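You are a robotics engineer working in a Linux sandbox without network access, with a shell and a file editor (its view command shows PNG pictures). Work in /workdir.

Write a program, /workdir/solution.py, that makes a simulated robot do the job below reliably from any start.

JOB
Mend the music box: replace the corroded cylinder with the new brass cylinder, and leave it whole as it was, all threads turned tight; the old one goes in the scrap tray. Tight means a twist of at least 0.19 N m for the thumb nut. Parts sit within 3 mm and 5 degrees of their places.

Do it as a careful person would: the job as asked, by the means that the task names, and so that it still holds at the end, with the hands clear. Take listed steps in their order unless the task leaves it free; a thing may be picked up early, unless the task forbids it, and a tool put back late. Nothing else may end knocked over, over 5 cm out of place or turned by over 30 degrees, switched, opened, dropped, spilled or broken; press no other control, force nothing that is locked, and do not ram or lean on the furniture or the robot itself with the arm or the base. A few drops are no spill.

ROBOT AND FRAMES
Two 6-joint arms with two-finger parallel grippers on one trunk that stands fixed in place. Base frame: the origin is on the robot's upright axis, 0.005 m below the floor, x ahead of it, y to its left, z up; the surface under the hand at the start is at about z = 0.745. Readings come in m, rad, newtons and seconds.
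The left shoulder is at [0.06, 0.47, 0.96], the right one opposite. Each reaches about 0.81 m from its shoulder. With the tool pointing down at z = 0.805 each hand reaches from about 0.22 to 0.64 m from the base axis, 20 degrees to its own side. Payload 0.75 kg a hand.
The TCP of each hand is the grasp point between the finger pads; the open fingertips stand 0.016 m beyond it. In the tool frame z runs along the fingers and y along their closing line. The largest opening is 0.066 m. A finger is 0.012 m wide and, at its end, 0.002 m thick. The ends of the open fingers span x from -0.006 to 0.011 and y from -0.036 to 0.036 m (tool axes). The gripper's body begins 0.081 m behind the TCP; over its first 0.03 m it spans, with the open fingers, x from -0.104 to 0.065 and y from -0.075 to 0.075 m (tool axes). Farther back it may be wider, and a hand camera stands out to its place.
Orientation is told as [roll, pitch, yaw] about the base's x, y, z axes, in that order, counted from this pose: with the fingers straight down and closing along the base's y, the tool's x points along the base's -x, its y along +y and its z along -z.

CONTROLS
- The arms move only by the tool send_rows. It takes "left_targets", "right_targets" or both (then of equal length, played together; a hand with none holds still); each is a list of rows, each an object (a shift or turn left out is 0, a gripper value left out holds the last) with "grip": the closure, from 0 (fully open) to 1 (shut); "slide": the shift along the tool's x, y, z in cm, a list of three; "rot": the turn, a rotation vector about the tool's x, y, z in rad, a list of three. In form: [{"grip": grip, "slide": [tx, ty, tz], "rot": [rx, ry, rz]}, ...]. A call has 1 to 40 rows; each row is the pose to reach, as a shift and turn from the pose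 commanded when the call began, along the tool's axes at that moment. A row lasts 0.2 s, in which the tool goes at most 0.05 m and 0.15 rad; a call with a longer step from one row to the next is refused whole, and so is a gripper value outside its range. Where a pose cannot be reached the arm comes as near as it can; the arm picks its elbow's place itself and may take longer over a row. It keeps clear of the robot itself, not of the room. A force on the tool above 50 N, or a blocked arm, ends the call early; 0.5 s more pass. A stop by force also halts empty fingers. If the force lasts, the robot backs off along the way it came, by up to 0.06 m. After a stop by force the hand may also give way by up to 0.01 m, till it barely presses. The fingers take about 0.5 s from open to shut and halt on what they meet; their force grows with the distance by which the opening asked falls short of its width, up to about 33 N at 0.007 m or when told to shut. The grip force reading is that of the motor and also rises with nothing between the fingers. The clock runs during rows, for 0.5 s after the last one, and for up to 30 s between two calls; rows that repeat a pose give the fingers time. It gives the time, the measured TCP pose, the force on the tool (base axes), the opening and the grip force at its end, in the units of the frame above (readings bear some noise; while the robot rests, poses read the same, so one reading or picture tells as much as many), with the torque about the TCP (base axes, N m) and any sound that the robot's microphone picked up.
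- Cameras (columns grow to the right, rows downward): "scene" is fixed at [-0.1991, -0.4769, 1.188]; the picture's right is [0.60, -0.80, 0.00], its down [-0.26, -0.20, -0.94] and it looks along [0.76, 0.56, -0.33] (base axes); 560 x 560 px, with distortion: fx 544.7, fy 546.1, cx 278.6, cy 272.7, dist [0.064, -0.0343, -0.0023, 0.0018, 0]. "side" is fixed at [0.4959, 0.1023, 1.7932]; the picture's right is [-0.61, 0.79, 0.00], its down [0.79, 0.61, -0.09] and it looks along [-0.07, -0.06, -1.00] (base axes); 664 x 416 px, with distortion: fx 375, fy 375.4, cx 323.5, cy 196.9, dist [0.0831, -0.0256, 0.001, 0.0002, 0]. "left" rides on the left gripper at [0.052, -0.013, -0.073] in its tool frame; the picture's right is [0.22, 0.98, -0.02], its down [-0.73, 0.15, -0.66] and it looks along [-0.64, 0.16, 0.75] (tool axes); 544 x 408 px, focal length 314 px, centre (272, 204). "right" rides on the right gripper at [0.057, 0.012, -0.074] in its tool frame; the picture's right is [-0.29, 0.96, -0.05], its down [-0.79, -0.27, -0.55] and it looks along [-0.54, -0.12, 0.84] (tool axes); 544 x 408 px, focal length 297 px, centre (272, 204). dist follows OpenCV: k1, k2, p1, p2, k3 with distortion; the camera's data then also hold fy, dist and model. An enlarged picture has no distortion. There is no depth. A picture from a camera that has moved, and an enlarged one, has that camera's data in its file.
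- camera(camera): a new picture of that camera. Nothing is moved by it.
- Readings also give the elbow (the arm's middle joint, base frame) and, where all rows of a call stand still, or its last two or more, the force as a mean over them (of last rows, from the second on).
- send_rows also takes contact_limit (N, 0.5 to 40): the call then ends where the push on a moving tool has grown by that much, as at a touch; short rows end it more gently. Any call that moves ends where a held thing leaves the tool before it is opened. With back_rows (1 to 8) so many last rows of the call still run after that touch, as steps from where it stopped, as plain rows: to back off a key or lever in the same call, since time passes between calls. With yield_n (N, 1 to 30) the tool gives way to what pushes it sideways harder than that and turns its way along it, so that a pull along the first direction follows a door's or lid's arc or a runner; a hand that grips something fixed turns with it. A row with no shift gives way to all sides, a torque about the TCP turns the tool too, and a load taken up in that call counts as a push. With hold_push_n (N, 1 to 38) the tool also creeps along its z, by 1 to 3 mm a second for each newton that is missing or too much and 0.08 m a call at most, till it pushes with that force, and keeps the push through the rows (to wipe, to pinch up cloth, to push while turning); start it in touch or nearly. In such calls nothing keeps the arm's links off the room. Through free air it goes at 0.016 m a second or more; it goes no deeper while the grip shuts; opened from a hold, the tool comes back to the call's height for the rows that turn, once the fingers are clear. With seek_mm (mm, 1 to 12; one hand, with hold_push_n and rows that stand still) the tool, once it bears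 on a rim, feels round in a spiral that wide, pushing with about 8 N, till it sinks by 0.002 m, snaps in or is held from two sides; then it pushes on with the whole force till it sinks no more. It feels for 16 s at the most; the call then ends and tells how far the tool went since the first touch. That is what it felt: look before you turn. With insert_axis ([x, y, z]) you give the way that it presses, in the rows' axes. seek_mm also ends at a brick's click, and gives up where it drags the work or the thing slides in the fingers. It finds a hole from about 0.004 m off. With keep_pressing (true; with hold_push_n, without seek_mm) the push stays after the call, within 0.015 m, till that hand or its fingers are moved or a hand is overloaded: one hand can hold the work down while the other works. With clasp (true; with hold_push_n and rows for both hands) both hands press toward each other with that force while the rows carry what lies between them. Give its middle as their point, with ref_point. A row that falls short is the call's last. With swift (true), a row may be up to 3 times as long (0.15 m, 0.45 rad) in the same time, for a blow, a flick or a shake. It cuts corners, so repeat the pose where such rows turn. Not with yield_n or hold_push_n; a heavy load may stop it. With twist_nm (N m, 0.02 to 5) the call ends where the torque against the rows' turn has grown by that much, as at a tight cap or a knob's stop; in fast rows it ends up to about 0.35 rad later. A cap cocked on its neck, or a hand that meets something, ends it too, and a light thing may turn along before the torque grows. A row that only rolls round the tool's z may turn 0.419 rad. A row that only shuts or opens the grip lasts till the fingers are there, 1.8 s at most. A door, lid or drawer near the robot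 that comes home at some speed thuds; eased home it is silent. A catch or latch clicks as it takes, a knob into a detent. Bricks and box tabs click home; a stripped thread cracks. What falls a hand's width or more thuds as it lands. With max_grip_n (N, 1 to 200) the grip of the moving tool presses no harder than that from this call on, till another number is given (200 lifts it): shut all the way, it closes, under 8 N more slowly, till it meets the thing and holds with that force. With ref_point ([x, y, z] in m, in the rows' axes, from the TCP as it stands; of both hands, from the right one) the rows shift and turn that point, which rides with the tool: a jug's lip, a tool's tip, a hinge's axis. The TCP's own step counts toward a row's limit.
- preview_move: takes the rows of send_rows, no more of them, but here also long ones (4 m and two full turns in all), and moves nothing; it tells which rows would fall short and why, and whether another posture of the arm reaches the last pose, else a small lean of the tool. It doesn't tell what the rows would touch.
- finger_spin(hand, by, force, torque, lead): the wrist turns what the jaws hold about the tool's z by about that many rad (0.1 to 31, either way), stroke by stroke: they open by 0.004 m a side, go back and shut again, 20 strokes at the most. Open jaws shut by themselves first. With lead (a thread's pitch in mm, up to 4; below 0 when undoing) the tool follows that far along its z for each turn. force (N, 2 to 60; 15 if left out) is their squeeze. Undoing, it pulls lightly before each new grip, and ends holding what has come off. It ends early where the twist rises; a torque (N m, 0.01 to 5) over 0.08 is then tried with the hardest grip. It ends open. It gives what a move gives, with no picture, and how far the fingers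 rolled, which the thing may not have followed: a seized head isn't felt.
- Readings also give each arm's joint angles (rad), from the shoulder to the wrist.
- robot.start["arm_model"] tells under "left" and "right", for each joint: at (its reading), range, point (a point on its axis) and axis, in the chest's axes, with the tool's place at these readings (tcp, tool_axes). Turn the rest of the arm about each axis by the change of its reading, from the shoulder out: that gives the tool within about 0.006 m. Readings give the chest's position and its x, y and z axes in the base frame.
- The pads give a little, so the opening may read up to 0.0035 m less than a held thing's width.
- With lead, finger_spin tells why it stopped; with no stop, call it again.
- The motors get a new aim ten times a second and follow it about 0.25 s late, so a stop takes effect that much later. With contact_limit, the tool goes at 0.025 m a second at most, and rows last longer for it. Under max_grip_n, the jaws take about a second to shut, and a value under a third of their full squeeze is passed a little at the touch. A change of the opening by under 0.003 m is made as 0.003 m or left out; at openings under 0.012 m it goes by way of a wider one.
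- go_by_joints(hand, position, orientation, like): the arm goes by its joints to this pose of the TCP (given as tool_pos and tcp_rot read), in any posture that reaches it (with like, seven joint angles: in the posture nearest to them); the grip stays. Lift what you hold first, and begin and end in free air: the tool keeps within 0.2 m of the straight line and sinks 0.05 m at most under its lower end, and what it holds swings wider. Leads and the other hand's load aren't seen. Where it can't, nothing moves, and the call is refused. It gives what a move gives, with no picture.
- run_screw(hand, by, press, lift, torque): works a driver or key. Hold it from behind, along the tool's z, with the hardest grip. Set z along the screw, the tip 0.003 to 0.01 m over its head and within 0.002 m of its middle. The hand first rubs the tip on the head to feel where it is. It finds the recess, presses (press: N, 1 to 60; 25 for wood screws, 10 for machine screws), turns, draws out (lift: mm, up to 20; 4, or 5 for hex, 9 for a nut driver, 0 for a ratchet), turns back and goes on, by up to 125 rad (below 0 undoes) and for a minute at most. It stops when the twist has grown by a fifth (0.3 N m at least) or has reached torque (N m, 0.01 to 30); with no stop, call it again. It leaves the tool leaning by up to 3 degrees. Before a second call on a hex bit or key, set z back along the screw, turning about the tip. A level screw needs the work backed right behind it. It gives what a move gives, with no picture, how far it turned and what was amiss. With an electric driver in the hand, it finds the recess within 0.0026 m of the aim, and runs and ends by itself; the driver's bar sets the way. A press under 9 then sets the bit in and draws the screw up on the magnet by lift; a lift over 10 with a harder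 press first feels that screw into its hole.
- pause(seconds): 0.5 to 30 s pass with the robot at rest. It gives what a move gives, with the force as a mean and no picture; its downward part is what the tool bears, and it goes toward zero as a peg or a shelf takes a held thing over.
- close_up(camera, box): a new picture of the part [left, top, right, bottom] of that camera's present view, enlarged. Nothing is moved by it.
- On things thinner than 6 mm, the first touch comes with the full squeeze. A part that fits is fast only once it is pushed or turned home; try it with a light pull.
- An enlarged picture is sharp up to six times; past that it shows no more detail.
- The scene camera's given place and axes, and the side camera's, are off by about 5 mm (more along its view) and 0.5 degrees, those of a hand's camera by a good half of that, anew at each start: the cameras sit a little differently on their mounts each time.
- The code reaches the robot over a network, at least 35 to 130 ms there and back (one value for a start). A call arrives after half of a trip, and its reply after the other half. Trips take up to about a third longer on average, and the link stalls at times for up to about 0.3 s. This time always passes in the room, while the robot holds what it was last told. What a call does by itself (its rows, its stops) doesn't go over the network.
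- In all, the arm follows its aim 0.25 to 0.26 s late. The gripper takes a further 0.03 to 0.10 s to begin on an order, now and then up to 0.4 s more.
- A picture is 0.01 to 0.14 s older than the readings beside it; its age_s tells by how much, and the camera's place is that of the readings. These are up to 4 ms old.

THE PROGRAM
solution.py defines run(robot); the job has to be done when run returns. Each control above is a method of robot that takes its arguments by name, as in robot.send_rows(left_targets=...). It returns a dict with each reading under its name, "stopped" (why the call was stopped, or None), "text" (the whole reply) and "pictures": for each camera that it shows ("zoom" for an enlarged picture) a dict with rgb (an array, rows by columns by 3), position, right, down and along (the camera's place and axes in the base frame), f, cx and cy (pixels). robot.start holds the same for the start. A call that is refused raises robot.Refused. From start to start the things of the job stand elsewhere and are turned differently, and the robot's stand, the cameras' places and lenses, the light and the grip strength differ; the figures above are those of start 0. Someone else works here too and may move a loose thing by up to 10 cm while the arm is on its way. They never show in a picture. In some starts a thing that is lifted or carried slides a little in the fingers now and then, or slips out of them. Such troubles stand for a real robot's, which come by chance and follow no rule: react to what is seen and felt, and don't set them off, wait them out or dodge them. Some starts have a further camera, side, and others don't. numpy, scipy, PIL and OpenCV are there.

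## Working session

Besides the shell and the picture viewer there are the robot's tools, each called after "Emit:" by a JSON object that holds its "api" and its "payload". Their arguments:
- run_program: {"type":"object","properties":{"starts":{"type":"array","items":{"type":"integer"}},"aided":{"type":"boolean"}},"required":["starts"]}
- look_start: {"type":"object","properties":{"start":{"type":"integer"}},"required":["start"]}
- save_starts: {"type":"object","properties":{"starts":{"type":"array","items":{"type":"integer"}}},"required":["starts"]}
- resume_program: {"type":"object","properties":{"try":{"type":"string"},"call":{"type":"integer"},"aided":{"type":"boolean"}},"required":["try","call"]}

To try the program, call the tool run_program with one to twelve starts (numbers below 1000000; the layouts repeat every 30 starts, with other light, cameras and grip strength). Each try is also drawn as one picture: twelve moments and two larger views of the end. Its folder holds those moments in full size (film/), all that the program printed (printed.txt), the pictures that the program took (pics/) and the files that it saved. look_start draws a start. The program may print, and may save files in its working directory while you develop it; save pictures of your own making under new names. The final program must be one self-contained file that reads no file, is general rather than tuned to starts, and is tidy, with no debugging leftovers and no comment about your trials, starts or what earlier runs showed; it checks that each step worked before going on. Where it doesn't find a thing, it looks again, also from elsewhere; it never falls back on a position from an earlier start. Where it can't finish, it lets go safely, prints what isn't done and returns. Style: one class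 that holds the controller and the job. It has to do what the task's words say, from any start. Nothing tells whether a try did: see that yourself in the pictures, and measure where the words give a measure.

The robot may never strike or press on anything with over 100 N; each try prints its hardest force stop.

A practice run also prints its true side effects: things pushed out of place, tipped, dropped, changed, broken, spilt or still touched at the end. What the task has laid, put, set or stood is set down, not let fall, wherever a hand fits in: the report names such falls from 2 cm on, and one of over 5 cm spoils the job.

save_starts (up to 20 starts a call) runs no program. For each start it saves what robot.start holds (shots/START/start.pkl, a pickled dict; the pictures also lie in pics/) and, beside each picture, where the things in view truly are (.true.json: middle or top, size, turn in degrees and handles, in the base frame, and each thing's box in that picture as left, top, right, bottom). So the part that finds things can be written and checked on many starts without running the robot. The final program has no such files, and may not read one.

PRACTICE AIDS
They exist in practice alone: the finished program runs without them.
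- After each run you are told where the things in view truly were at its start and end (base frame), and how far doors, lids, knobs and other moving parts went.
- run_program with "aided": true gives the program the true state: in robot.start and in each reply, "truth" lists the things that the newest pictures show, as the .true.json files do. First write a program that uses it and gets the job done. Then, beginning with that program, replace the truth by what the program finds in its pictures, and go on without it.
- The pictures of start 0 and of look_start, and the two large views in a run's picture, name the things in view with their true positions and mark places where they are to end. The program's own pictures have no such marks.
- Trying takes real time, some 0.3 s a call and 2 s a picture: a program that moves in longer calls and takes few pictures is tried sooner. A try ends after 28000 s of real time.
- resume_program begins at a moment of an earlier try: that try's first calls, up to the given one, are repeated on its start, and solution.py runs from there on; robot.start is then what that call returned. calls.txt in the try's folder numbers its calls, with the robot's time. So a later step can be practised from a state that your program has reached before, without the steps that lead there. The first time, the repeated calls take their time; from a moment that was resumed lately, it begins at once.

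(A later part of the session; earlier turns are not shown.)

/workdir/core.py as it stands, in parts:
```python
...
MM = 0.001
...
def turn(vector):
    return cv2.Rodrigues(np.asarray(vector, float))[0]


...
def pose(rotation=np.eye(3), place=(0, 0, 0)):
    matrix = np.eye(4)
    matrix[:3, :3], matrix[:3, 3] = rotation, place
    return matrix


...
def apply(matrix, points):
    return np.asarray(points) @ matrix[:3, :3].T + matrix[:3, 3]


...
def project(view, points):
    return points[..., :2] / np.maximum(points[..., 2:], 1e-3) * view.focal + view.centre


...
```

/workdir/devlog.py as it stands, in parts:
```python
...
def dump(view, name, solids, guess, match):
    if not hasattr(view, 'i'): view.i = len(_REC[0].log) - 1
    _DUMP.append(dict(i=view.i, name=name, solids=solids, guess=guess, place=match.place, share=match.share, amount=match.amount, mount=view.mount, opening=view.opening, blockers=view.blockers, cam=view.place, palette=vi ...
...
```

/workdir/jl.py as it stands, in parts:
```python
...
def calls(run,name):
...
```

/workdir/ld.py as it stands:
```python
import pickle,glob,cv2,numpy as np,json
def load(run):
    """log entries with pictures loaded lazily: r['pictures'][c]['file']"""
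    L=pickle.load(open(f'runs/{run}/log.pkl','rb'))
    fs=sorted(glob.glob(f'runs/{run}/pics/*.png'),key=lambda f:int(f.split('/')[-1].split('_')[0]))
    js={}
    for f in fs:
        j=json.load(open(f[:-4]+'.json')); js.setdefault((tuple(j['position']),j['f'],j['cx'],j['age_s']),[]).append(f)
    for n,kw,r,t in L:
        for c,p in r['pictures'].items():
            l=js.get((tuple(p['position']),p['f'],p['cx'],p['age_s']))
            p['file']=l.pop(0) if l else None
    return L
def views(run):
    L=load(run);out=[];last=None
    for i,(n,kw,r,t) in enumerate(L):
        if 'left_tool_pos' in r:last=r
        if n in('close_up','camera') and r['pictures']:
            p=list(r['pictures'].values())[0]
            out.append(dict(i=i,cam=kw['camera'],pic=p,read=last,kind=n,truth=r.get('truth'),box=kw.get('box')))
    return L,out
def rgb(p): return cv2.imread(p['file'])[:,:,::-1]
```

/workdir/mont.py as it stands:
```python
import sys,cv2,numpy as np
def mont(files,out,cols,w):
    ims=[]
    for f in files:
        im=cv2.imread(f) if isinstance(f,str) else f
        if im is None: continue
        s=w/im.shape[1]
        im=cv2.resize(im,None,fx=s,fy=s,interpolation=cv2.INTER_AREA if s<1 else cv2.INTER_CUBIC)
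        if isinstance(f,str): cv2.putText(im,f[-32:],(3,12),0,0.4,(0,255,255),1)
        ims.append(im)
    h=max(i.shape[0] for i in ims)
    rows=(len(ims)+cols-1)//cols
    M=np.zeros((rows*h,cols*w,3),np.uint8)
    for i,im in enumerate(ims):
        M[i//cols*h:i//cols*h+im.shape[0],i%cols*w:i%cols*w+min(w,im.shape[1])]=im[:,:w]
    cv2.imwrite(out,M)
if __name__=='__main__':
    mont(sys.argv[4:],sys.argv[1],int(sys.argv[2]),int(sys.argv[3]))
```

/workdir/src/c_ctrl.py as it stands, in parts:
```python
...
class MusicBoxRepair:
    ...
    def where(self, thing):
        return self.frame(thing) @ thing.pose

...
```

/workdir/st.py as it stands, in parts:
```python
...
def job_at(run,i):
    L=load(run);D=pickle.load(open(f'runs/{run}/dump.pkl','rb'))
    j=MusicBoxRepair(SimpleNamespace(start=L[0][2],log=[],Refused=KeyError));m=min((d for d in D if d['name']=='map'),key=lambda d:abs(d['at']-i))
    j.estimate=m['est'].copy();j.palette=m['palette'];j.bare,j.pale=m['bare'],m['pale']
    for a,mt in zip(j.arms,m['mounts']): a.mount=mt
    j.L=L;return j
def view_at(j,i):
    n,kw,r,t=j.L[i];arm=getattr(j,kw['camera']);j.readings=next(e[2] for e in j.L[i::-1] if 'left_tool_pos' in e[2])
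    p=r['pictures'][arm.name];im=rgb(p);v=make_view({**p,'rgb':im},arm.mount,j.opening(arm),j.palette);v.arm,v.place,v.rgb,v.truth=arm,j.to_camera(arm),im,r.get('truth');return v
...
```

Emit:
{"api": "run_program", "payload": {"starts": [20,21,22,23,24,25,26,27,28,29], "aided": false}}

```text
start 20: the program ran to its end; ended at 2474 s after 1607 calls; force stops 0; side effects: none; picture: runs/026_start20/film.png
truly, at the start (base frame, m): music box middle [0.409, 0.012, 0.783], turned -34.0 degrees; brass cylinder middle [0.518, -0.238, 0.772], turned -87.0 degrees; bearing bridge middle [0.419, 0.028, 0.819], turned -34.0 degrees; thumb nut middle [0.364, 0.075, 0.823], turned -34.0 degrees; thumb nut middle [0.484, -0.005, 0.823], turned -34.0 degrees; corroded cylinder middle [0.409, 0.012, 0.805], turned -34.0 degrees; scrap top [0.472, 0.257, 0.742], turned -44.0 degrees; scrap tray middle [0.472, 0.257, 0.752], turned -44.0 degrees; cylinder holder middle [0.518, -0.238, 0.758], turned -87.0 degrees
truly, at the end (base frame, m): music box middle [0.424, 0.004, 0.783], turned -33.0 degrees; brass cylinder middle [0.423, 0.004, 0.805], turned -33.0 degrees; bearing bridge middle [0.434, 0.02, 0.819], turned -34.0 degrees; thumb nut middle [0.378, 0.066, 0.823], turned -83.0 degrees; thumb nut middle [0.499, -0.012, 0.823], turned 54.0 degrees; corroded cylinder middle [0.48, 0.252, 0.757], turned -43.0 degrees; scrap top [0.472, 0.257, 0.742], turned -44.0 degrees; scrap tray middle [0.472, 0.257, 0.752], turned -44.0 degrees
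The left thumb nut took a twist of 0.35 N m
The right thumb nut took a twist of 0.36 N m

start 21: the program ran to its end; ended at 2352 s after 1494 calls; force stops 0; side effects: none; picture: runs/026_start21/film.png
truly, at the start (base frame, m): music box middle [0.417, -0.017, 0.79], turned -106.0 degrees; brass cylinder middle [0.456, -0.281, 0.778], turned -111.0 degrees; bearing bridge middle [0.436, -0.023, 0.828], turned -106.0 degrees; thumb nut middle [0.465, 0.048, 0.833], turned 156.0 degrees; thumb nut middle [0.424, -0.098, 0.834], turned 128.0 degrees; corroded cylinder middle [0.417, -0.017, 0.813], turned -106.0 degrees; scrap top [0.458, 0.252, 0.746], turned -98.0 degrees; cylinder holder middle [0.456, -0.281, 0.762], turned -111.0 degrees; scrap tray middle [0.458, 0.252, 0.756], turned -98.0 degrees
truly, at the end (base frame, m): music box middle [0.413, -0.016, 0.79], turned -105.0 degrees; brass cylinder middle [0.414, -0.015, 0.813], turned -105.0 degrees; bearing bridge middle [0.433, -0.02, 0.828], turned -104.0 degrees; thumb nut middle [0.46, 0.05, 0.832], turned -126.0 degrees; thumb nut middle [0.422, -0.097, 0.832], turned 53.0 degrees; corroded cylinder middle [0.453, 0.25, 0.761], turned -98.0 degrees; scrap top [0.458, 0.252, 0.746], turned -98.0 degrees; cylinder holder middle [0.456, -0.281, 0.762], turned -111.0 degrees; scrap tray middle [0.458, 0.252, 0.756], turned -98.0 degrees
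truly, parts that move: lantern crank turns from 0 (shut) to 360 (open) degrees: -0 at the start, -0 to -0 on the way, -0 at the end; lantern switch turns from 0 (shut) to 24 (open) degrees: -0 at the start, -0 to -0 on the way, -0 at the end
Trouble: the bridge isn't where it was
The left thumb nut took a twist of 0.37 N m
The right thumb nut took a twist of 0.41 N m

start 22: the program ran to its end; ended at 2322 s after 1438 calls; force stops 0; side effects: none; picture: runs/026_start22/film.png
truly, at the start (base frame, m): music box middle [0.407, -0.159, 0.782], turned -57.0 degrees; brass cylinder middle [0.349, -0.406, 0.771], turned -108.0 degrees; bearing bridge middle [0.422, -0.149, 0.817], turned -57.0 degrees; thumb nut middle [0.391, -0.087, 0.821], turned 108.0 degrees; thumb nut middle [0.466, -0.203, 0.822], turned 158.0 degrees; corroded cylinder middle [0.407, -0.159, 0.803], turned -57.0 degrees; scrap top [0.455, 0.148, 0.742], turned -99.0 degrees; cylinder holder middle [0.349, -0.406, 0.757], turned -108.0 degrees; scrap tray middle [0.455, 0.148, 0.751], turned -99.0 degrees; music box leaflet middle [0.715, 0.028, 0.871], turned -104.0 degrees
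truly, at the end (base frame, m): music box middle [0.416, -0.157, 0.782], turned -57.0 degrees; brass cylinder middle [0.416, -0.157, 0.803], turned -57.0 degrees; bearing bridge middle [0.432, -0.147, 0.817], turned -57.0 degrees; thumb nut middle [0.401, -0.084, 0.821], turned 55.0 degrees; thumb nut middle [0.476, -0.2, 0.821], turned -168.0 degrees; corroded cylinder middle [0.454, 0.141, 0.756], turned -99.0 degrees; scrap top [0.455, 0.148, 0.742], turned -99.0 degrees; cylinder holder middle [0.348, -0.405, 0.757], turned -108.0 degrees; lantern crank middle [0.492, -0.782, 0.765], turned to -0.0 degrees (shut 0.0, open 360.0)
truly, parts that move: lantern crank turns from 0 (shut) to 360 (open) degrees: -0 at the start, -0 to -0 on the way, -0 at the end
The left thumb nut took a twist of 0.32 N m
The right thumb nut took a twist of 0.36 N m

start 23: the program ran to its end; ended at 2569 s after 1618 calls; force stops 0; side effects: none; picture: runs/026_start23/film.png
truly, at the start (base frame, m): music box middle [0.446, -0.082, 0.78], turned -155.0 degrees; brass cylinder middle [0.364, -0.34, 0.769], turned -112.0 degrees; bearing bridge middle [0.454, -0.098, 0.814], turned -155.0 degrees; thumb nut middle [0.519, -0.076, 0.819], turned 155.0 degrees; thumb nut middle [0.395, -0.134, 0.819], turned 173.0 degrees; corroded cylinder middle [0.446, -0.082, 0.801], turned -155.0 degrees; scrap top [0.55, 0.168, 0.74], turned -107.0 degrees; cylinder holder middle [0.364, -0.34, 0.755], turned -112.0 degrees; scrap tray middle [0.55, 0.168, 0.75], turned -107.0 degrees
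truly, at the end (base frame, m): music box middle [0.456, -0.082, 0.78], turned -165.0 degrees; brass cylinder middle [0.456, -0.082, 0.801], turned -165.0 degrees; bearing bridge middle [0.46, -0.099, 0.814], turned -165.0 degrees; thumb nut middle [0.528, -0.089, 0.818], turned 9.0 degrees; thumb nut middle [0.396, -0.124, 0.818], turned 86.0 degrees; corroded cylinder middle [0.547, 0.168, 0.755], turned -107.0 degrees; scrap top [0.55, 0.168, 0.74], turned -107.0 degrees; cylinder holder middle [0.364, -0.34, 0.755], turned -112.0 degrees; lantern crank middle [0.485, -0.705, 0.753], turned to -0.0 degrees (shut 0.0, open 360.0)
truly, parts that move: lantern crank turns from 0 (shut) to 360 (open) degrees: -0 at the start, -0 to -0 on the way, -0 at the end; lantern switch turns from 0 (shut) to 24 (open) degrees: -0 at the start, -0 to -0 on the way, -0 at the end
The left thumb nut took a twist of 0.33 N m
The right thumb nut took a twist of 0.36 N m

start 24: the program ran to its end; ended at 2414 s after 1490 calls; force stops 0; side effects: none; picture: runs/026_start24/film.png
truly, at the start (base frame, m): music box middle [0.419, -0.108, 0.784], turned -31.0 degrees; brass cylinder middle [0.334, -0.326, 0.774], turned -112.0 degrees; bearing bridge middle [0.428, -0.093, 0.819], turned -31.0 degrees; thumb nut middle [0.374, -0.05, 0.825], turned 179.0 degrees; thumb nut middle [0.492, -0.122, 0.823], turned -31.0 degrees; corroded cylinder middle [0.419, -0.108, 0.806], turned -31.0 degrees; scrap top [0.464, 0.154, 0.745], turned -99.0 degrees; scrap tray middle [0.464, 0.154, 0.755], turned -99.0 degrees; cylinder holder middle [0.334, -0.326, 0.76], turned -112.0 degrees; music box leaflet middle [0.715, -0.055, 0.873], turned -100.0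 degrees
truly, at the end (base frame, m): music box middle [0.418, -0.11, 0.784], turned -32.0 degrees; brass cylinder middle [0.419, -0.11, 0.806], turned -32.0 degrees; bearing bridge middle [0.429, -0.094, 0.819], turned -32.0 degrees; thumb nut middle [0.373, -0.051, 0.823], turned -146.0 degrees; thumb nut middle [0.491, -0.124, 0.823], turned 152.0 degrees; corroded cylinder middle [0.464, 0.142, 0.759], turned -98.0 degrees; scrap top [0.464, 0.154, 0.745], turned -99.0 degrees; cylinder holder middle [0.335, -0.326, 0.76], turned -112.0 degrees; lantern crank middle [0.484, -0.819, 0.761], turned to -0.0 degrees (shut 0.0, open 360.0)
truly, parts that move: lantern crank turns from 0 (shut) to 360 (open) degrees: -0 at the start, -0 to -0 on the way, -0 at the end; lantern switch turns from 0 (shut) to 24 (open) degrees: -0 at the start, -0 to -0 on the way, -0 at the end
The left thumb nut took a twist of 0.32 N m
The right thumb nut took a twist of 0.23 N m
The right thumb nut took a twist of 0.26 N m

start 25: the program ran to its end; ended at 2866 s after 1899 calls; force stops 0; side effects: none; picture: runs/026_start25/film.png
truly, at the start (base frame, m): music box middle [0.482, -0.064, 0.791], turned -68.0 degrees; brass cylinder middle [0.363, -0.282, 0.781], turned -70.0 degrees; bearing bridge middle [0.498, -0.057, 0.824], turned -68.0 degrees; thumb nut middle [0.481, 0.006, 0.828], turned 84.0 degrees; thumb nut middle [0.53, -0.115, 0.828], turned -68.0 degrees; corroded cylinder middle [0.482, -0.064, 0.811], turned -68.0 degrees; scrap top [0.419, 0.204, 0.753], turned -90.0 degrees; cylinder holder middle [0.363, -0.282, 0.767], turned -70.0 degrees; scrap tray middle [0.419, 0.204, 0.763], turned -90.0 degrees
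truly, at the end (base frame, m): music box middle [0.475, -0.062, 0.791], turned -66.0 degrees; brass cylinder middle [0.475, -0.062, 0.811], turned -66.0 degrees; bearing bridge middle [0.492, -0.054, 0.824], turned -66.0 degrees; thumb nut middle [0.472, 0.008, 0.828], turned -159.0 degrees; thumb nut middle [0.525, -0.112, 0.828], turned -20.0 degrees; corroded cylinder middle [0.424, 0.19, 0.767], turned -89.0 degrees; scrap top [0.42, 0.203, 0.753], turned -90.0 degrees; cylinder holder middle [0.359, -0.283, 0.767], turned -70.0 degrees; lantern crank middle [0.532, -0.725, 0.771], turned to -0.0 degrees (shut 0.0, open 360.0); scrap tray middle [0.42, 0.203, 0.763], turned -90.0 degrees
truly, parts that move: lantern crank turns from 0 (shut) to 360 (open) degrees: -0 at the start, -0 to -0 on the way, -0 at the end; lantern switch turns from 0 (shut) to 24 (open) degrees: -0 at the start, -0 to -0 on the way, -0 at the end
Trouble: the music box isn't where it was
The left thumb nut took a twist of 0.35 N m
The right thumb nut took a twist of 0.36 N m

start 26: the program ran to its end; ended at 2380 s after 1421 calls; force stops 0; side effects: none; picture: runs/026_start26/film.png
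truly, at the start (base frame, m): music box middle [0.388, 0.025, 0.794], turned -91.0 degrees; brass cylinder middle [0.339, -0.236, 0.783], turned -105.0 degrees; bearing bridge middle [0.407, 0.025, 0.832], turned -91.0 degrees; thumb nut middle [0.418, 0.098, 0.836], turned -91.0 degrees; thumb nut middle [0.414, -0.05, 0.837], turned -88.0 degrees; corroded cylinder middle [0.388, 0.025, 0.817], turned -91.0 degrees; scrap top [0.401, 0.285, 0.752], turned -105.0 degrees; scrap tray middle [0.401, 0.285, 0.763], turned -105.0 degrees; cylinder holder middle [0.339, -0.236, 0.768], turned -105.0 degrees; music box leaflet middle [0.702, 0.067, 0.88], turned -93.0 degrees
truly, at the end (base frame, m): music box middle [0.386, 0.024, 0.794], turned -92.0 degrees; brass cylinder middle [0.386, 0.025, 0.817], turned -92.0 degrees; bearing bridge middle [0.405, 0.023, 0.832], turned -92.0 degrees; thumb nut middle [0.416, 0.097, 0.836], turned 101.0 degrees; thumb nut middle [0.411, -0.051, 0.836], turned -85.0 degrees; corroded cylinder middle [0.412, 0.277, 0.767], turned -105.0 degrees; scrap top [0.401, 0.285, 0.752], turned -105.0 degrees; lantern crank middle [0.504, -0.646, 0.762], turned to -0.0 degrees (shut 0.0, open 360.0); scrap tray middle [0.401, 0.285, 0.763], turned -105.0 degrees; cylinder holder middle [0.339, -0.236, 0.768], turned -105.0 degrees
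truly, parts that move: lantern crank turns from 0 (shut) to 360 (open) degrees: -0 at the start, -0 to -0 on the way, -0 at the end; lantern switch turns from 0 (shut) to 24 (open) degrees: -0 at the start, -0 to -0 on the way, -0 at the end
The left thumb nut took a twist of 0.25 N m
The left thumb nut took a twist of 0.33 N m
The right thumb nut took a twist of 0.38 N m

start 27: the program ran to its end; ended at 2793 s after 1797 calls; force stops 0; side effects: none; picture: runs/026_start27/film.png
truly, at the start (base frame, m): music box middle [0.477, -0.099, 0.783], turned -119.0 degrees; brass cylinder middle [0.334, -0.378, 0.772], turned 90.0 degrees; bearing bridge middle [0.493, -0.109, 0.82], turned -119.0 degrees; thumb nut middle [0.537, -0.048, 0.825], turned -119.0 degrees; thumb nut middle [0.465, -0.177, 0.827], turned -62.0 degrees; corroded cylinder middle [0.477, -0.099, 0.806], turned -119.0 degrees; scrap top [0.373, 0.129, 0.74], turned -93.0 degrees; scrap tray middle [0.373, 0.129, 0.75], turned -93.0 degrees; cylinder holder middle [0.334, -0.378, 0.757], turned -90.0 degrees
truly, at the end (base frame, m): music box middle [0.464, -0.108, 0.783], turned -118.0 degrees; brass cylinder middle [0.465, -0.108, 0.806], turned 62.0 degrees; bearing bridge middle [0.481, -0.117, 0.82], turned -119.0 degrees; thumb nut middle [0.524, -0.057, 0.825], turned 69.0 degrees; thumb nut middle [0.454, -0.187, 0.825], turned -73.0 degrees; corroded cylinder middle [0.374, 0.132, 0.755], turned -93.0 degrees; scrap top [0.373, 0.129, 0.74], turned -93.0 degrees; cylinder holder middle [0.332, -0.378, 0.757], turned -90.0 degrees; lantern crank middle [0.471, -0.719, 0.763], turned to -0.0 degrees (shut 0.0, open 360.0)
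truly, parts that move: lantern crank turns from 0 (shut) to 360 (open) degrees: -0 at the start, -0 to -0 on the way, -0 at the end
The left thumb nut took a twist of 0.28 N m
The right thumb nut took a twist of 0.40 N m

start 28: the program ran to its end; ended at 2271 s after 1388 calls; force stops 0; side effects: none; picture: runs/026_start28/film.png
truly, at the start (base frame, m): music box middle [0.402, -0.025, 0.779], turned -76.0 degrees; brass cylinder middle [0.405, -0.319, 0.769], turned -92.0 degrees; bearing bridge middle [0.419, -0.021, 0.813], turned -76.0 degrees; thumb nut middle [0.41, 0.045, 0.817], turned 137.0 degrees; thumb nut middle [0.443, -0.083, 0.816], turned -76.0 degrees; corroded cylinder middle [0.402, -0.025, 0.8], turned -76.0 degrees; scrap top [0.412, 0.262, 0.741], turned -81.0 degrees; cylinder holder middle [0.405, -0.319, 0.755], turned -92.0 degrees; scrap tray middle [0.412, 0.262, 0.75], turned -81.0 degrees; music box leaflet middle [0.694, 0.103, 0.87], turned -75.0 degrees
truly, at the end (base frame, m): music box middle [0.398, -0.028, 0.779], turned -78.0 degrees; brass cylinder middle [0.398, -0.028, 0.8], turned -78.0 degrees; bearing bridge middle [0.415, -0.024, 0.813], turned -78.0 degrees; thumb nut middle [0.408, 0.042, 0.816], turned 65.0 degrees; thumb nut middle [0.437, -0.088, 0.816], turned -127.0 degrees; corroded cylinder middle [0.415, 0.251, 0.755], turned -81.0 degrees; scrap top [0.412, 0.262, 0.741], turned -81.0 degrees; cylinder holder middle [0.403, -0.319, 0.755], turned -92.0 degrees; scrap tray middle [0.412, 0.262, 0.75], turned -81.0 degrees; lantern crank middle [0.618, -0.7, 0.759], turned to -0.0 degrees (shut 0.0, open 360.0)
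truly, parts that move: lantern crank turns from 0 (shut) to 360 (open) degrees: -0 at the start, -0 to -0 on the way, -0 at the end; lantern switch turns from 0 (shut) to 24 (open) degrees: -0 at the start, -0 to -0 on the way, -0 at the end
The left thumb nut took a twist of 0.37 N m
The right thumb nut took a twist of 0.34 N m

start 29: the program ran to its end; ended at 2417 s after 1427 calls; force stops 0; side effects: none; picture: runs/026_start29/film.png
truly, at the start (base frame, m): music box middle [0.375, 0.008, 0.795], turned -85.0 degrees; brass cylinder middle [0.395, -0.264, 0.784], turned -109.0 degrees; bearing bridge middle [0.395, 0.01, 0.833], turned -85.0 degrees; thumb nut middle [0.397, 0.085, 0.837], turned -85.0 degrees; thumb nut middle [0.41, -0.064, 0.837], turned 122.0 degrees; corroded cylinder middle [0.375, 0.008, 0.818], turned -85.0 degrees; scrap top [0.354, 0.279, 0.752], turned -72.0 degrees; scrap tray middle [0.354, 0.279, 0.761], turned -72.0 degrees; cylinder holder middle [0.395, -0.264, 0.769], turned -109.0 degrees; music box leaflet middle [0.669, 0.295, 0.881], turned -80.0 degrees
truly, at the end (base frame, m): music box middle [0.373, 0.007, 0.795], turned -85.0 degrees; brass cylinder middle [0.373, 0.007, 0.818], turned -85.0 degrees; bearing bridge middle [0.393, 0.008, 0.833], turned -85.0 degrees; thumb nut middle [0.395, 0.084, 0.837], turned -2.0 degrees; thumb nut middle [0.408, -0.064, 0.837], turned 64.0 degrees; corroded cylinder middle [0.36, 0.278, 0.767], turned 108.0 degrees; scrap top [0.354, 0.279, 0.752], turned -72.0 degrees; scrap tray middle [0.354, 0.279, 0.761], turned -72.0 degrees; cylinder holder middle [0.395, -0.264, 0.769], turned -109.0 degrees; lantern crank middle [0.643, -0.67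, 0.777], turned to -0.0 degrees (shut 0.0, open 360.0)
truly, parts that move: lantern crank turns from 0 (shut) to 360 (open) degrees: -0 at the start, -0 to -0 on the way, -0 at the end
The left thumb nut took a twist of 0.38 N m
The right thumb nut took a twist of 0.35 N m
```

```bash
cd /workdir && md5sum solution.py final_a.py && ls runs/026_start27 runs/026_start27/film && ls runs/026_start27/pics | tail -4 && cat > q16.py <<'E'
import numpy as np
# box, cylinder, bridge, nut, nut: x y z yaw at the start | at the end (mm, deg), from the run's report
R={20:('409 12 783 -34;409 12 805 -34;419 28 819 -34;364 75 823 0;484 -5 823 0','424 4 783 -33;423 4 805 -33;434 20 819 -34;378 66 823 0;499 -12 823 0'),
21:('417 -17 790 -106;417 -17 813 -106;436 -23 828 -106;465 48 833 0;424 -98 834 0','413 -16 790 -105;414 -15 813 -105;433 -20 828 -104;460 50 832 0;422 -97 832 0'),
22:('407 -159 782 -57;407 -159 803 -57;422 -149 817 -57;391 -87 821 0;466 -203 822 0','416 -157 782 -57;416 -157 803 -57;432 -147 817 -57;401 -84 821 0;476 -200 821 0'),
23:('446 -82 780 -155;446 -82 801 -155;454 -98 814 -155;519 -76 819 0;395 -134 819 0','456 -82 780 -165;456 -82 801 -165;460 -99 814 -165;528 -89 818 0;396 -124 818 0'),
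24:('419 -108 784 -31;419 -108 806 -31;428 -93 819 -31;374 -50 825 0;492 -122 823 0','418 -110 784 -32;419 -110 806 -32;429 -94 819 -32;373 -51 823 0;491 -124 823 0'),
25:('482 -64 791 -68;482 -64 811 -68;498 -57 824 -68;481 6 828 0;530 -115 828 0','475 -62 791 -66;475 -62 811 -66;492 -54 824 -66;472 8 828 0;525 -112 828 0'),
26:('388 25 794 -91;388 25 817 -91;407 25 832 -91;418 98 836 0;414 -50 837 0','386 24 794 -92;386 25 817 -92;405 23 832 -92;416 97 836 0;411 -51 836 0'),
27:('477 -99 783 -119;477 -99 806 -119;493 -109 820 -119;537 -48 825 0;465 -177 827 0','464 -108 783 -118;465 -108 806 62;481 -117 820 -119;524 -57 825 0;454 -187 825 0'),
28:('402 -25 779 -76;402 -25 800 -76;419 -21 813 -76;410 45 817 0;443 -83 816 0','398 -28 779 -78;398 -28 800 -78;415 -24 813 -78;408 42 816 0;437 -88 816 0'),
29:('375 8 795 -85;375 8 818 -85;395 10 833 -85;397 85 837 0;410 -64 837 0','373 7 795 -85;373 7 818 -85;393 8 833 -85;395 84 837 0;408 -64 837 0')}
def rel(s):
    A=np.array([x.split() for x in s.split(';')],float);a=np.radians(A[0,3]);M=np.array([[np.cos(a),-np.sin(a),0],[np.sin(a),np.cos(a),0],[0,0,1]])
    return A[0],(A[1:,:3]-A[0,:3])@M,A[1:3,3]-A[0,3]
for k,(a,b) in R.items():
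    (b0,p0,y0),(b1,p1,y1)=rel(a),rel(b);p0[2:,2]=p0[2:,2].min()
    print(k,'off mm (cyl,bridge,nut,nut)',np.linalg.norm(p1-p0,axis=1).round(1),'deg',y1-y0,'box moved %.0f mm %.0f deg'%(np.linalg.norm((b1-b0)[:2]),b1[3]-b0[3]))
E
python3 q16.py; python3 - <<'E'
import json,glob
for n in (3,8,0):
    for f in sorted(glob.glob(f'/workdir/shots/{n}/pics/*.true.json')):
        d=json.load(open(f));d=d if isinstance(d,list) else d.get('things',d)
        c=[t for t in d if 'cylinder' in t['name']]
        if len(c)>=3: print(n,[{k:v for k,v in t.items() if k!='box'} for t in c]);break
E
```

```text
bd998e951261d069e9781996a14f1e47  solution.py
bd998e951261d069e9781996a14f1e47  final_a.py
runs/026_start27:
calls.txt
film
film.png
pics
printed.txt
solution.py

runs/026_start27/film:
00_0s.png
01_52s.png
02_133s.png
03_272s.png
04_423s.png
05_647s.png
06_938s.png
07_1158s.png
08_1431s.png
09_1856s.png
10_2281s.png
11_2793s.png
961_right.json
961_right.png
976_right.json
976_right.png
20 off mm (cyl,bridge,nut,nut) [1.  0.3 0.2 0.4] deg [ 0. -1.] box moved 17 mm 1 deg
21 off mm (cyl,bridge,nut,nut) [1.4 1.9 1.  1.2] deg [0. 1.] box moved 4 mm 1 deg
22 off mm (cyl,bridge,nut,nut) [0.  1.  1.4 1.4] deg [0. 0.] box moved 9 mm 0 deg
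23 off mm (cyl,bridge,nut,nut) [0.  1.1 1.4 1.3] deg [0. 0.] box moved 10 mm -10 deg
24 off mm (cyl,bridge,nut,nut) [1.  2.1 1.  1.3] deg [0. 0.] box moved 2 mm -1 deg
25 off mm (cyl,bridge,nut,nut) [0.  1.3 0.4 0.7] deg [0. 0.] box moved 7 mm 2 deg
26 off mm (cyl,bridge,nut,nut) [1.  0.7 1.4 0.5] deg [0. 0.] box moved 2 mm -1 deg
27 off mm (cyl,bridge,nut,nut) [1.  1.1 1.4 1. ] deg [180.  -1.] box moved 16 mm 1 deg
28 off mm (cyl,bridge,nut,nut) [0.  0.6 0.5 0.6] deg [0. 0.] box moved 5 mm -2 deg
29 off mm (cyl,bridge,nut,nut) [0. 1. 0. 1.] deg [0. 0.] box moved 2 mm 0 deg
3 [{'name': 'brass cylinder', 'centre': [0.4, -0.248, 0.767], 'size': [0.146, 0.028, 0.028], 'yaw': 91.0, 'tilt': 0, 'foot_top_z': [0.752, 0.781]}, {'name': 'corroded cylinder', 'centre': [0.412, -0.003, 0.797], 'size': [0.146, 0.028, 0.028], 'yaw': -97.0, 'tilt': 0, 'foot_top_z': [0.783, 0.812]}, {'name': 'cylinder holder', 'centre': [0.4, -0.248, 0.753], 'size': [0.168, 0.075, 0.036], 'yaw': -89.0, 'tilt': 0, 'foot_top_z': [0.735, 0.771]}]
8 [{'name': 'brass cylinder', 'centre': [0.501, -0.266, 0.764], 'size': [0.147, 0.028, 0.028], 'yaw': 93.0, 'tilt': 0, 'foot_top_z': [0.75, 0.778]}, {'name': 'corroded cylinder', 'centre': [0.376, -0.057, 0.795], 'size': [0.147, 0.028, 0.028], 'yaw': -45.0, 'tilt': 0, 'foot_top_z': [0.781, 0.809]}, {'name': 'cylinder holder', 'centre': [0.501, -0.266, 0.75], 'size': [0.169, 0.075, 0.037], 'yaw': -87.0, 'tilt': 0, 'foot_top_z': [0.732, 0.769]}]
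0 [{'name': 'brass cylinder', 'centre': [0.449, -0.261, 0.778], 'size': [0.152, 0.029, 0.029], 'yaw': -99.0, 'tilt': 0, 'foot_top_z': [0.763, 0.793]}, {'name': 'corroded cylinder', 'centre': [0.441, -0.006, 0.81], 'size': [0.152, 0.029, 0.029], 'yaw': -76.0, 'tilt': 0, 'foot_top_z': [0.796, 0.825]}, {'name': 'cylinder holder', 'centre': [0.449, -0.261, 0.764], 'size': [0.176, 0.078, 0.038], 'yaw': -99.0, 'tilt': 0, 'foot_top_z': [0.745, 0.783]}]
```

View /workdir/runs/026_start27/film.png

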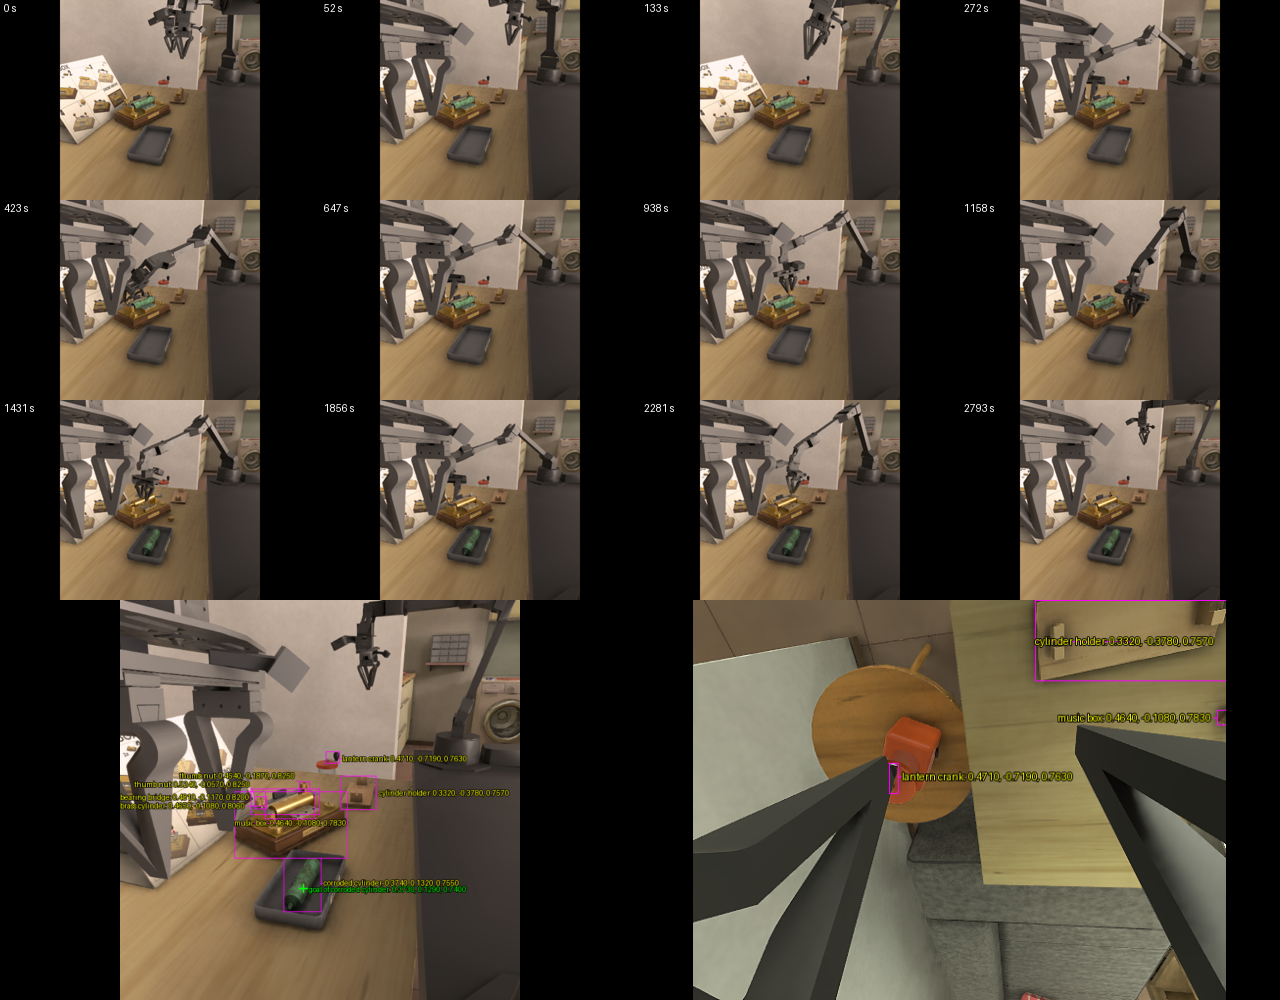

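```bash
cd /workdir && export OMP_NUM_THREADS=1 OPENBLAS_NUM_THREADS=1 && cat > q17.py <<'E'
from st import *
rows=[]
for run in ('024_start213','023_start188','024_start210','024_start216','024_start224'):
    j=job_at(run,700);D=pickle.load(open(f'runs/{run}/dump.pkl','rb'))
    d=[d for d in D if d['name']=='brass cylinder'][0];v=view_at(j,d['i']);P=d['place'];k=j.scale
    if (inv(d['cam'])@P)[1,0]>0: P=P@pose(turn(Z*np.pi))
    e=inv(P)[:3,3];P=P@pose(turn(-X*np.arctan2(e[1],e[2])))
    x,y=np.meshgrid(np.arange(-85,85,.17),np.arange(17,-17,-.17));z=np.sqrt(np.maximum(np.where(abs(x)<60,225,0)-y*y,0))
    px=project(v,apply(P,np.dstack([x,y,z])*k*MM)).astype(np.float32)
    im=cv2.remap(v.rgb[:,:,::-1].copy(),px,None,cv2.INTER_CUBIC);cv2.putText(im,run,(4,14),0,.5,(0,255,255));rows.append(im)
cv2.imwrite('v/a.png',np.vstack(rows))
E
python3 q17.py; cat > q18.py <<'E'
import glob,cv2,numpy as np,os,json
ims=[]
for s in range(20,30):
    f=max(glob.glob(f'runs/026_start{s}/pics/*.png'),key=lambda f:int(os.path.basename(f).split('_')[0]))
    im=cv2.resize(cv2.imread(f),(408,306));cv2.putText(im,str(s),(4,20),0,.7,(0,255,255),2);ims.append(im)
ims+=[0*ims[0]]*2
cv2.imwrite('v/b.png',np.vstack([np.hstack(ims[i:i+4]) for i in (0,4,8)]))
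ims=[]
for s in range(20,30):
    im=cv2.imread(sorted(glob.glob(f'runs/026_start{s}/film/*.png'))[-1]);im=cv2.resize(im,(360,360));cv2.putText(im,str(s),(4,20),0,.7,(0,255,255),2);ims.append(im)
cv2.imwrite('v/c.png',np.vstack([np.hstack(ims[i:i+5]) for i in (0,5)]))
E
python3 q18.py; grep -n go_by runs/026_start25/calls.txt | cut -d: -f2 | awk '{printf "%s@%s ",$1,$2}'; echo;  grep -n go_by runs/026_start21/calls.txt | cut -d: -f2 | awk '{printf "%s@%s ",$1,$2}'
```

```text
1@2.0 2@3.8 11@14.3 20@25.4 30@39.4 44@81.1 47@86.3 57@100.5 77@156.6 99@197.8 113@243.1 123@256.9 133@284.4 393@715.6 403@730.0 436@784.6 683@1214.5 693@1228.0 757@1358.6 767@1372.7 814@1460.8 856@1547.3 955@1704.7 961@1718.5 966@1730.1 1473@2328.6 1899@2865.8 
1@2.0 2@4.0 11@14.9 20@24.9 30@38.4 49@90.5 70@129.4 84@172.3 94@186.0 104@212.6 316@594.2 326@608.8 359@661.5 511@961.7 521@975.4 565@1040.2 575@1053.6 628@1144.0 671@1227.1 728@1314.2 732@1322.6 806@1485.5 811@1496.9 816@1508.3 1164@1937.6 1494@2352.4 
```

View /workdir/v/a.png

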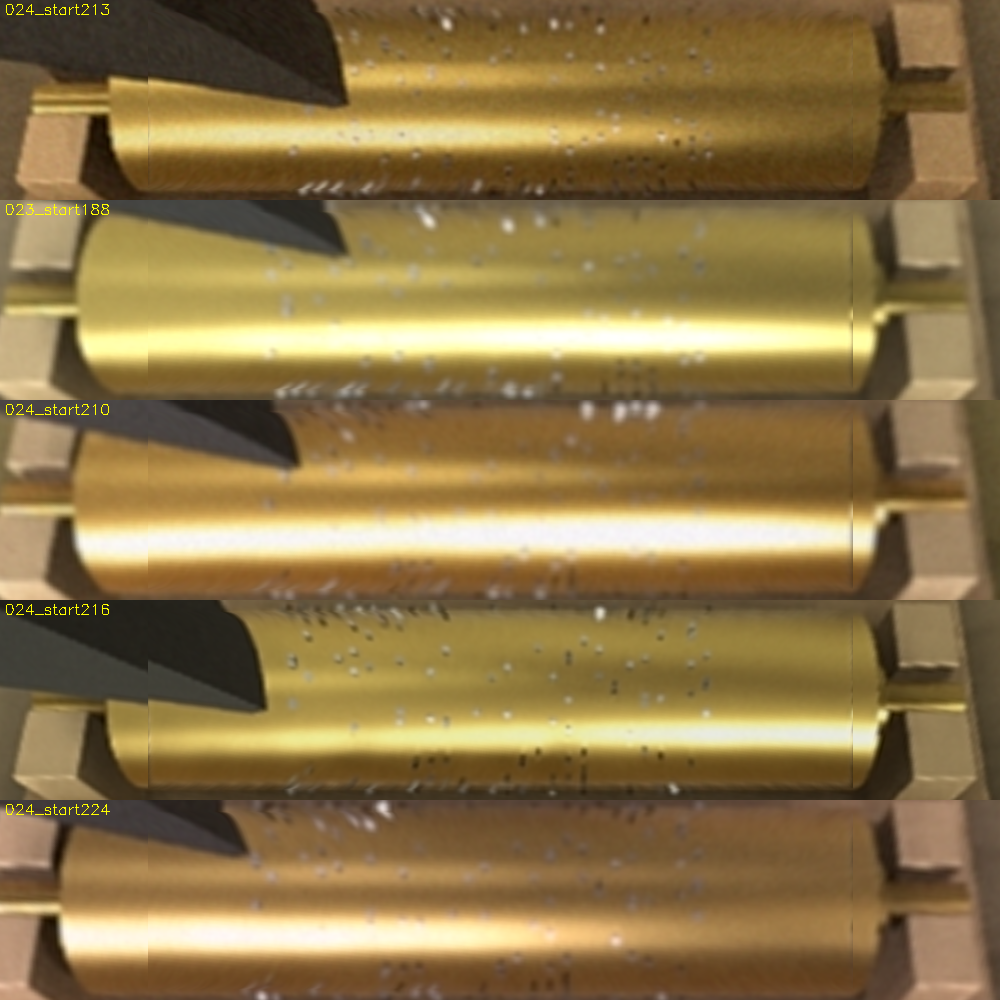

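View /workdir/v/b.png

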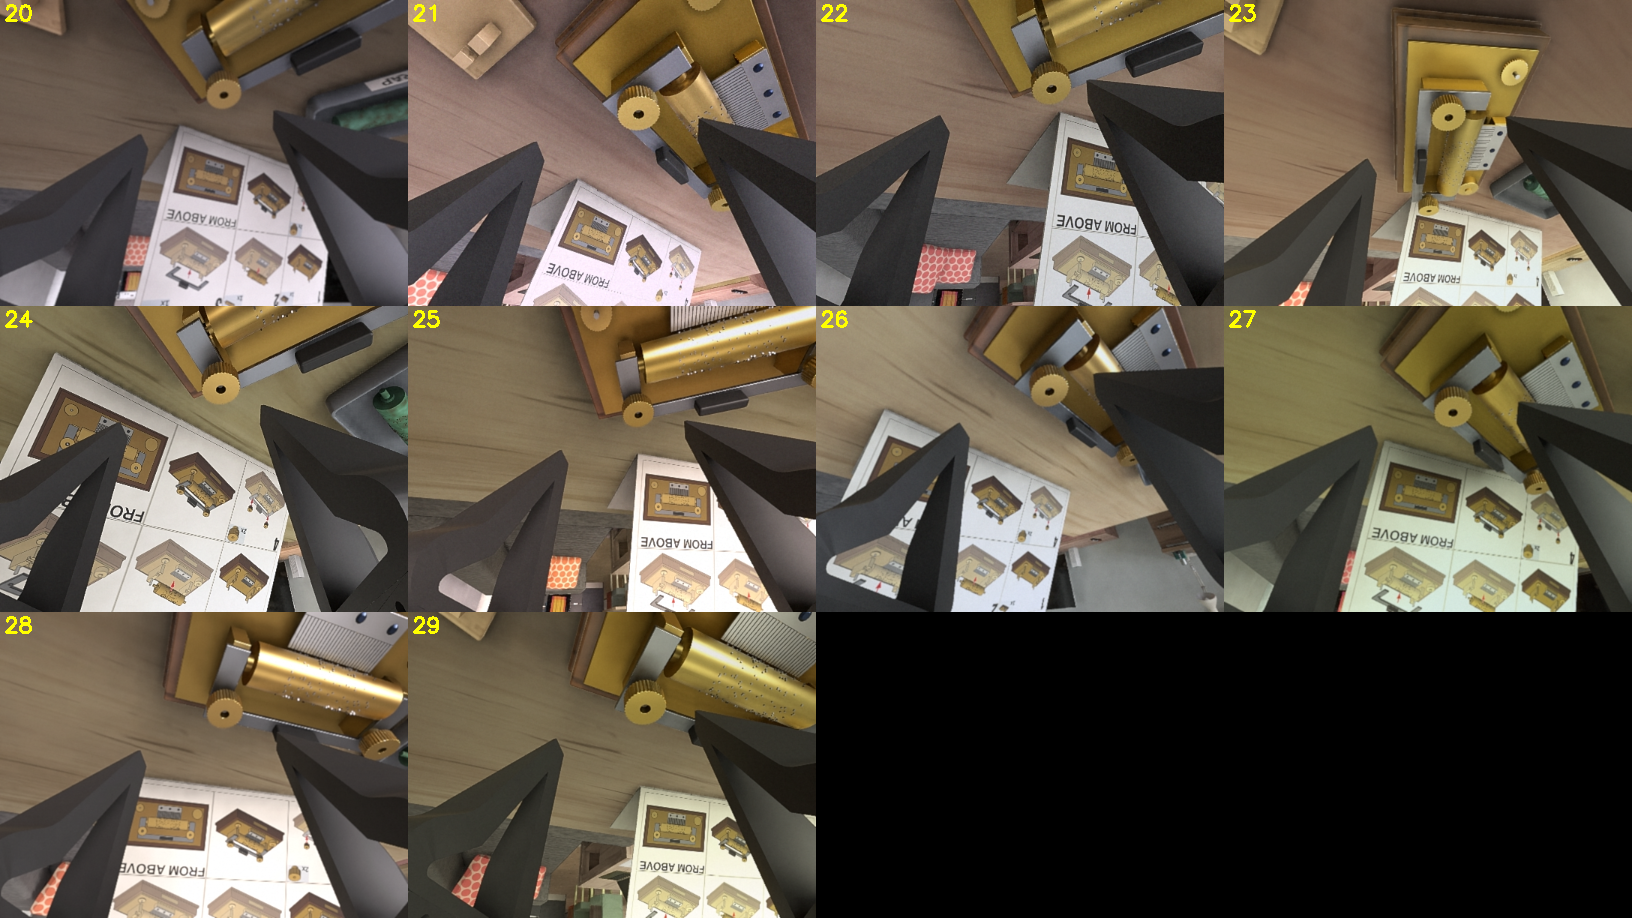

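View /workdir/v/c.png

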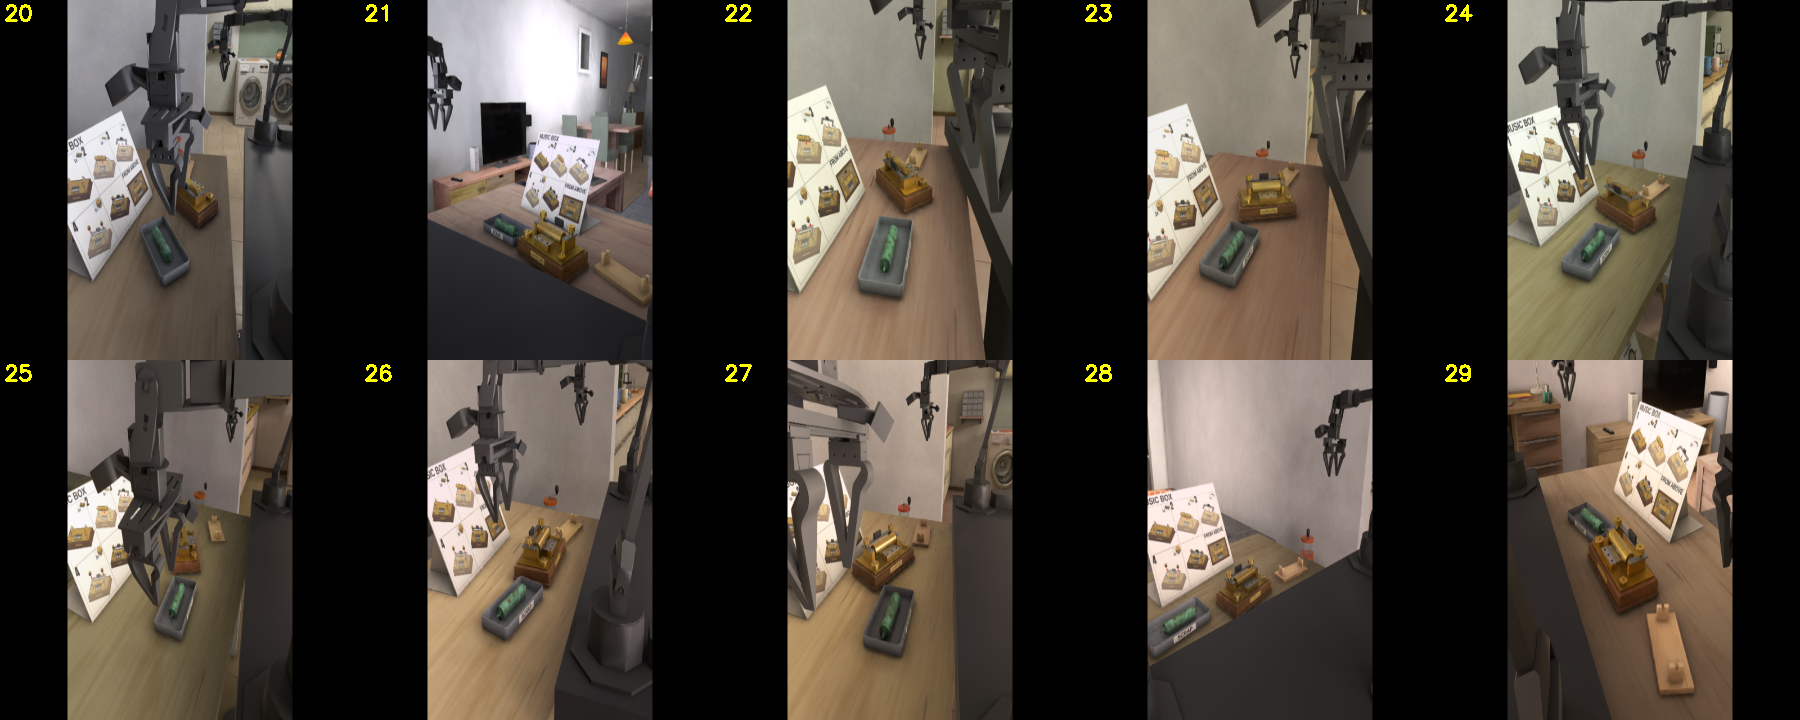

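```bash
cd /workdir && export OMP_NUM_THREADS=1 OPENBLAS_NUM_THREADS=1 && cat > q19.py <<'E'
import glob,cv2,numpy as np,os
rows=[]
for s,call,pick in ((25,955,(-6,-4,-2,-1)),(21,728,(-3,-2,-1,0))):
    C=[l.split() for l in open(f'runs/026_start{s}/calls.txt') if l[0].isdigit()]
    cams=[int(c[0]) for c in C if c[3]=='camera']
    P=sorted(glob.glob(f'runs/026_start{s}/pics/*.png'),key=lambda f:int(os.path.basename(f).split('_')[0]))
    P=[p for p in P if not os.path.basename(p).startswith('000')]
    n=sum(c<call for c in cams);print(s,len(cams),len(P),cams[n-12:n+1])
    if len(P)!=len(cams): print([os.path.basename(p) for p in P[:30]]);continue
    r=[]
    for k in pick:
        im=cv2.resize(cv2.imread(P[n+k]),(440,330));cv2.putText(im,f'{s} @{cams[n+k]}',(4,20),0,.7,(0,255,255),2);r.append(im)
    rows.append(np.hstack(r))
if rows: cv2.imwrite('v/a.png',np.vstack(rows))
E
python3 q19.py
```

```text
25 219 219 [880, 882, 898, 906, 910, 914, 916, 920, 926, 928, 945, 954, 959]
21 178 178 [666, 670, 674, 679, 681, 690, 694, 696, 710, 717, 721, 726, 736]
```

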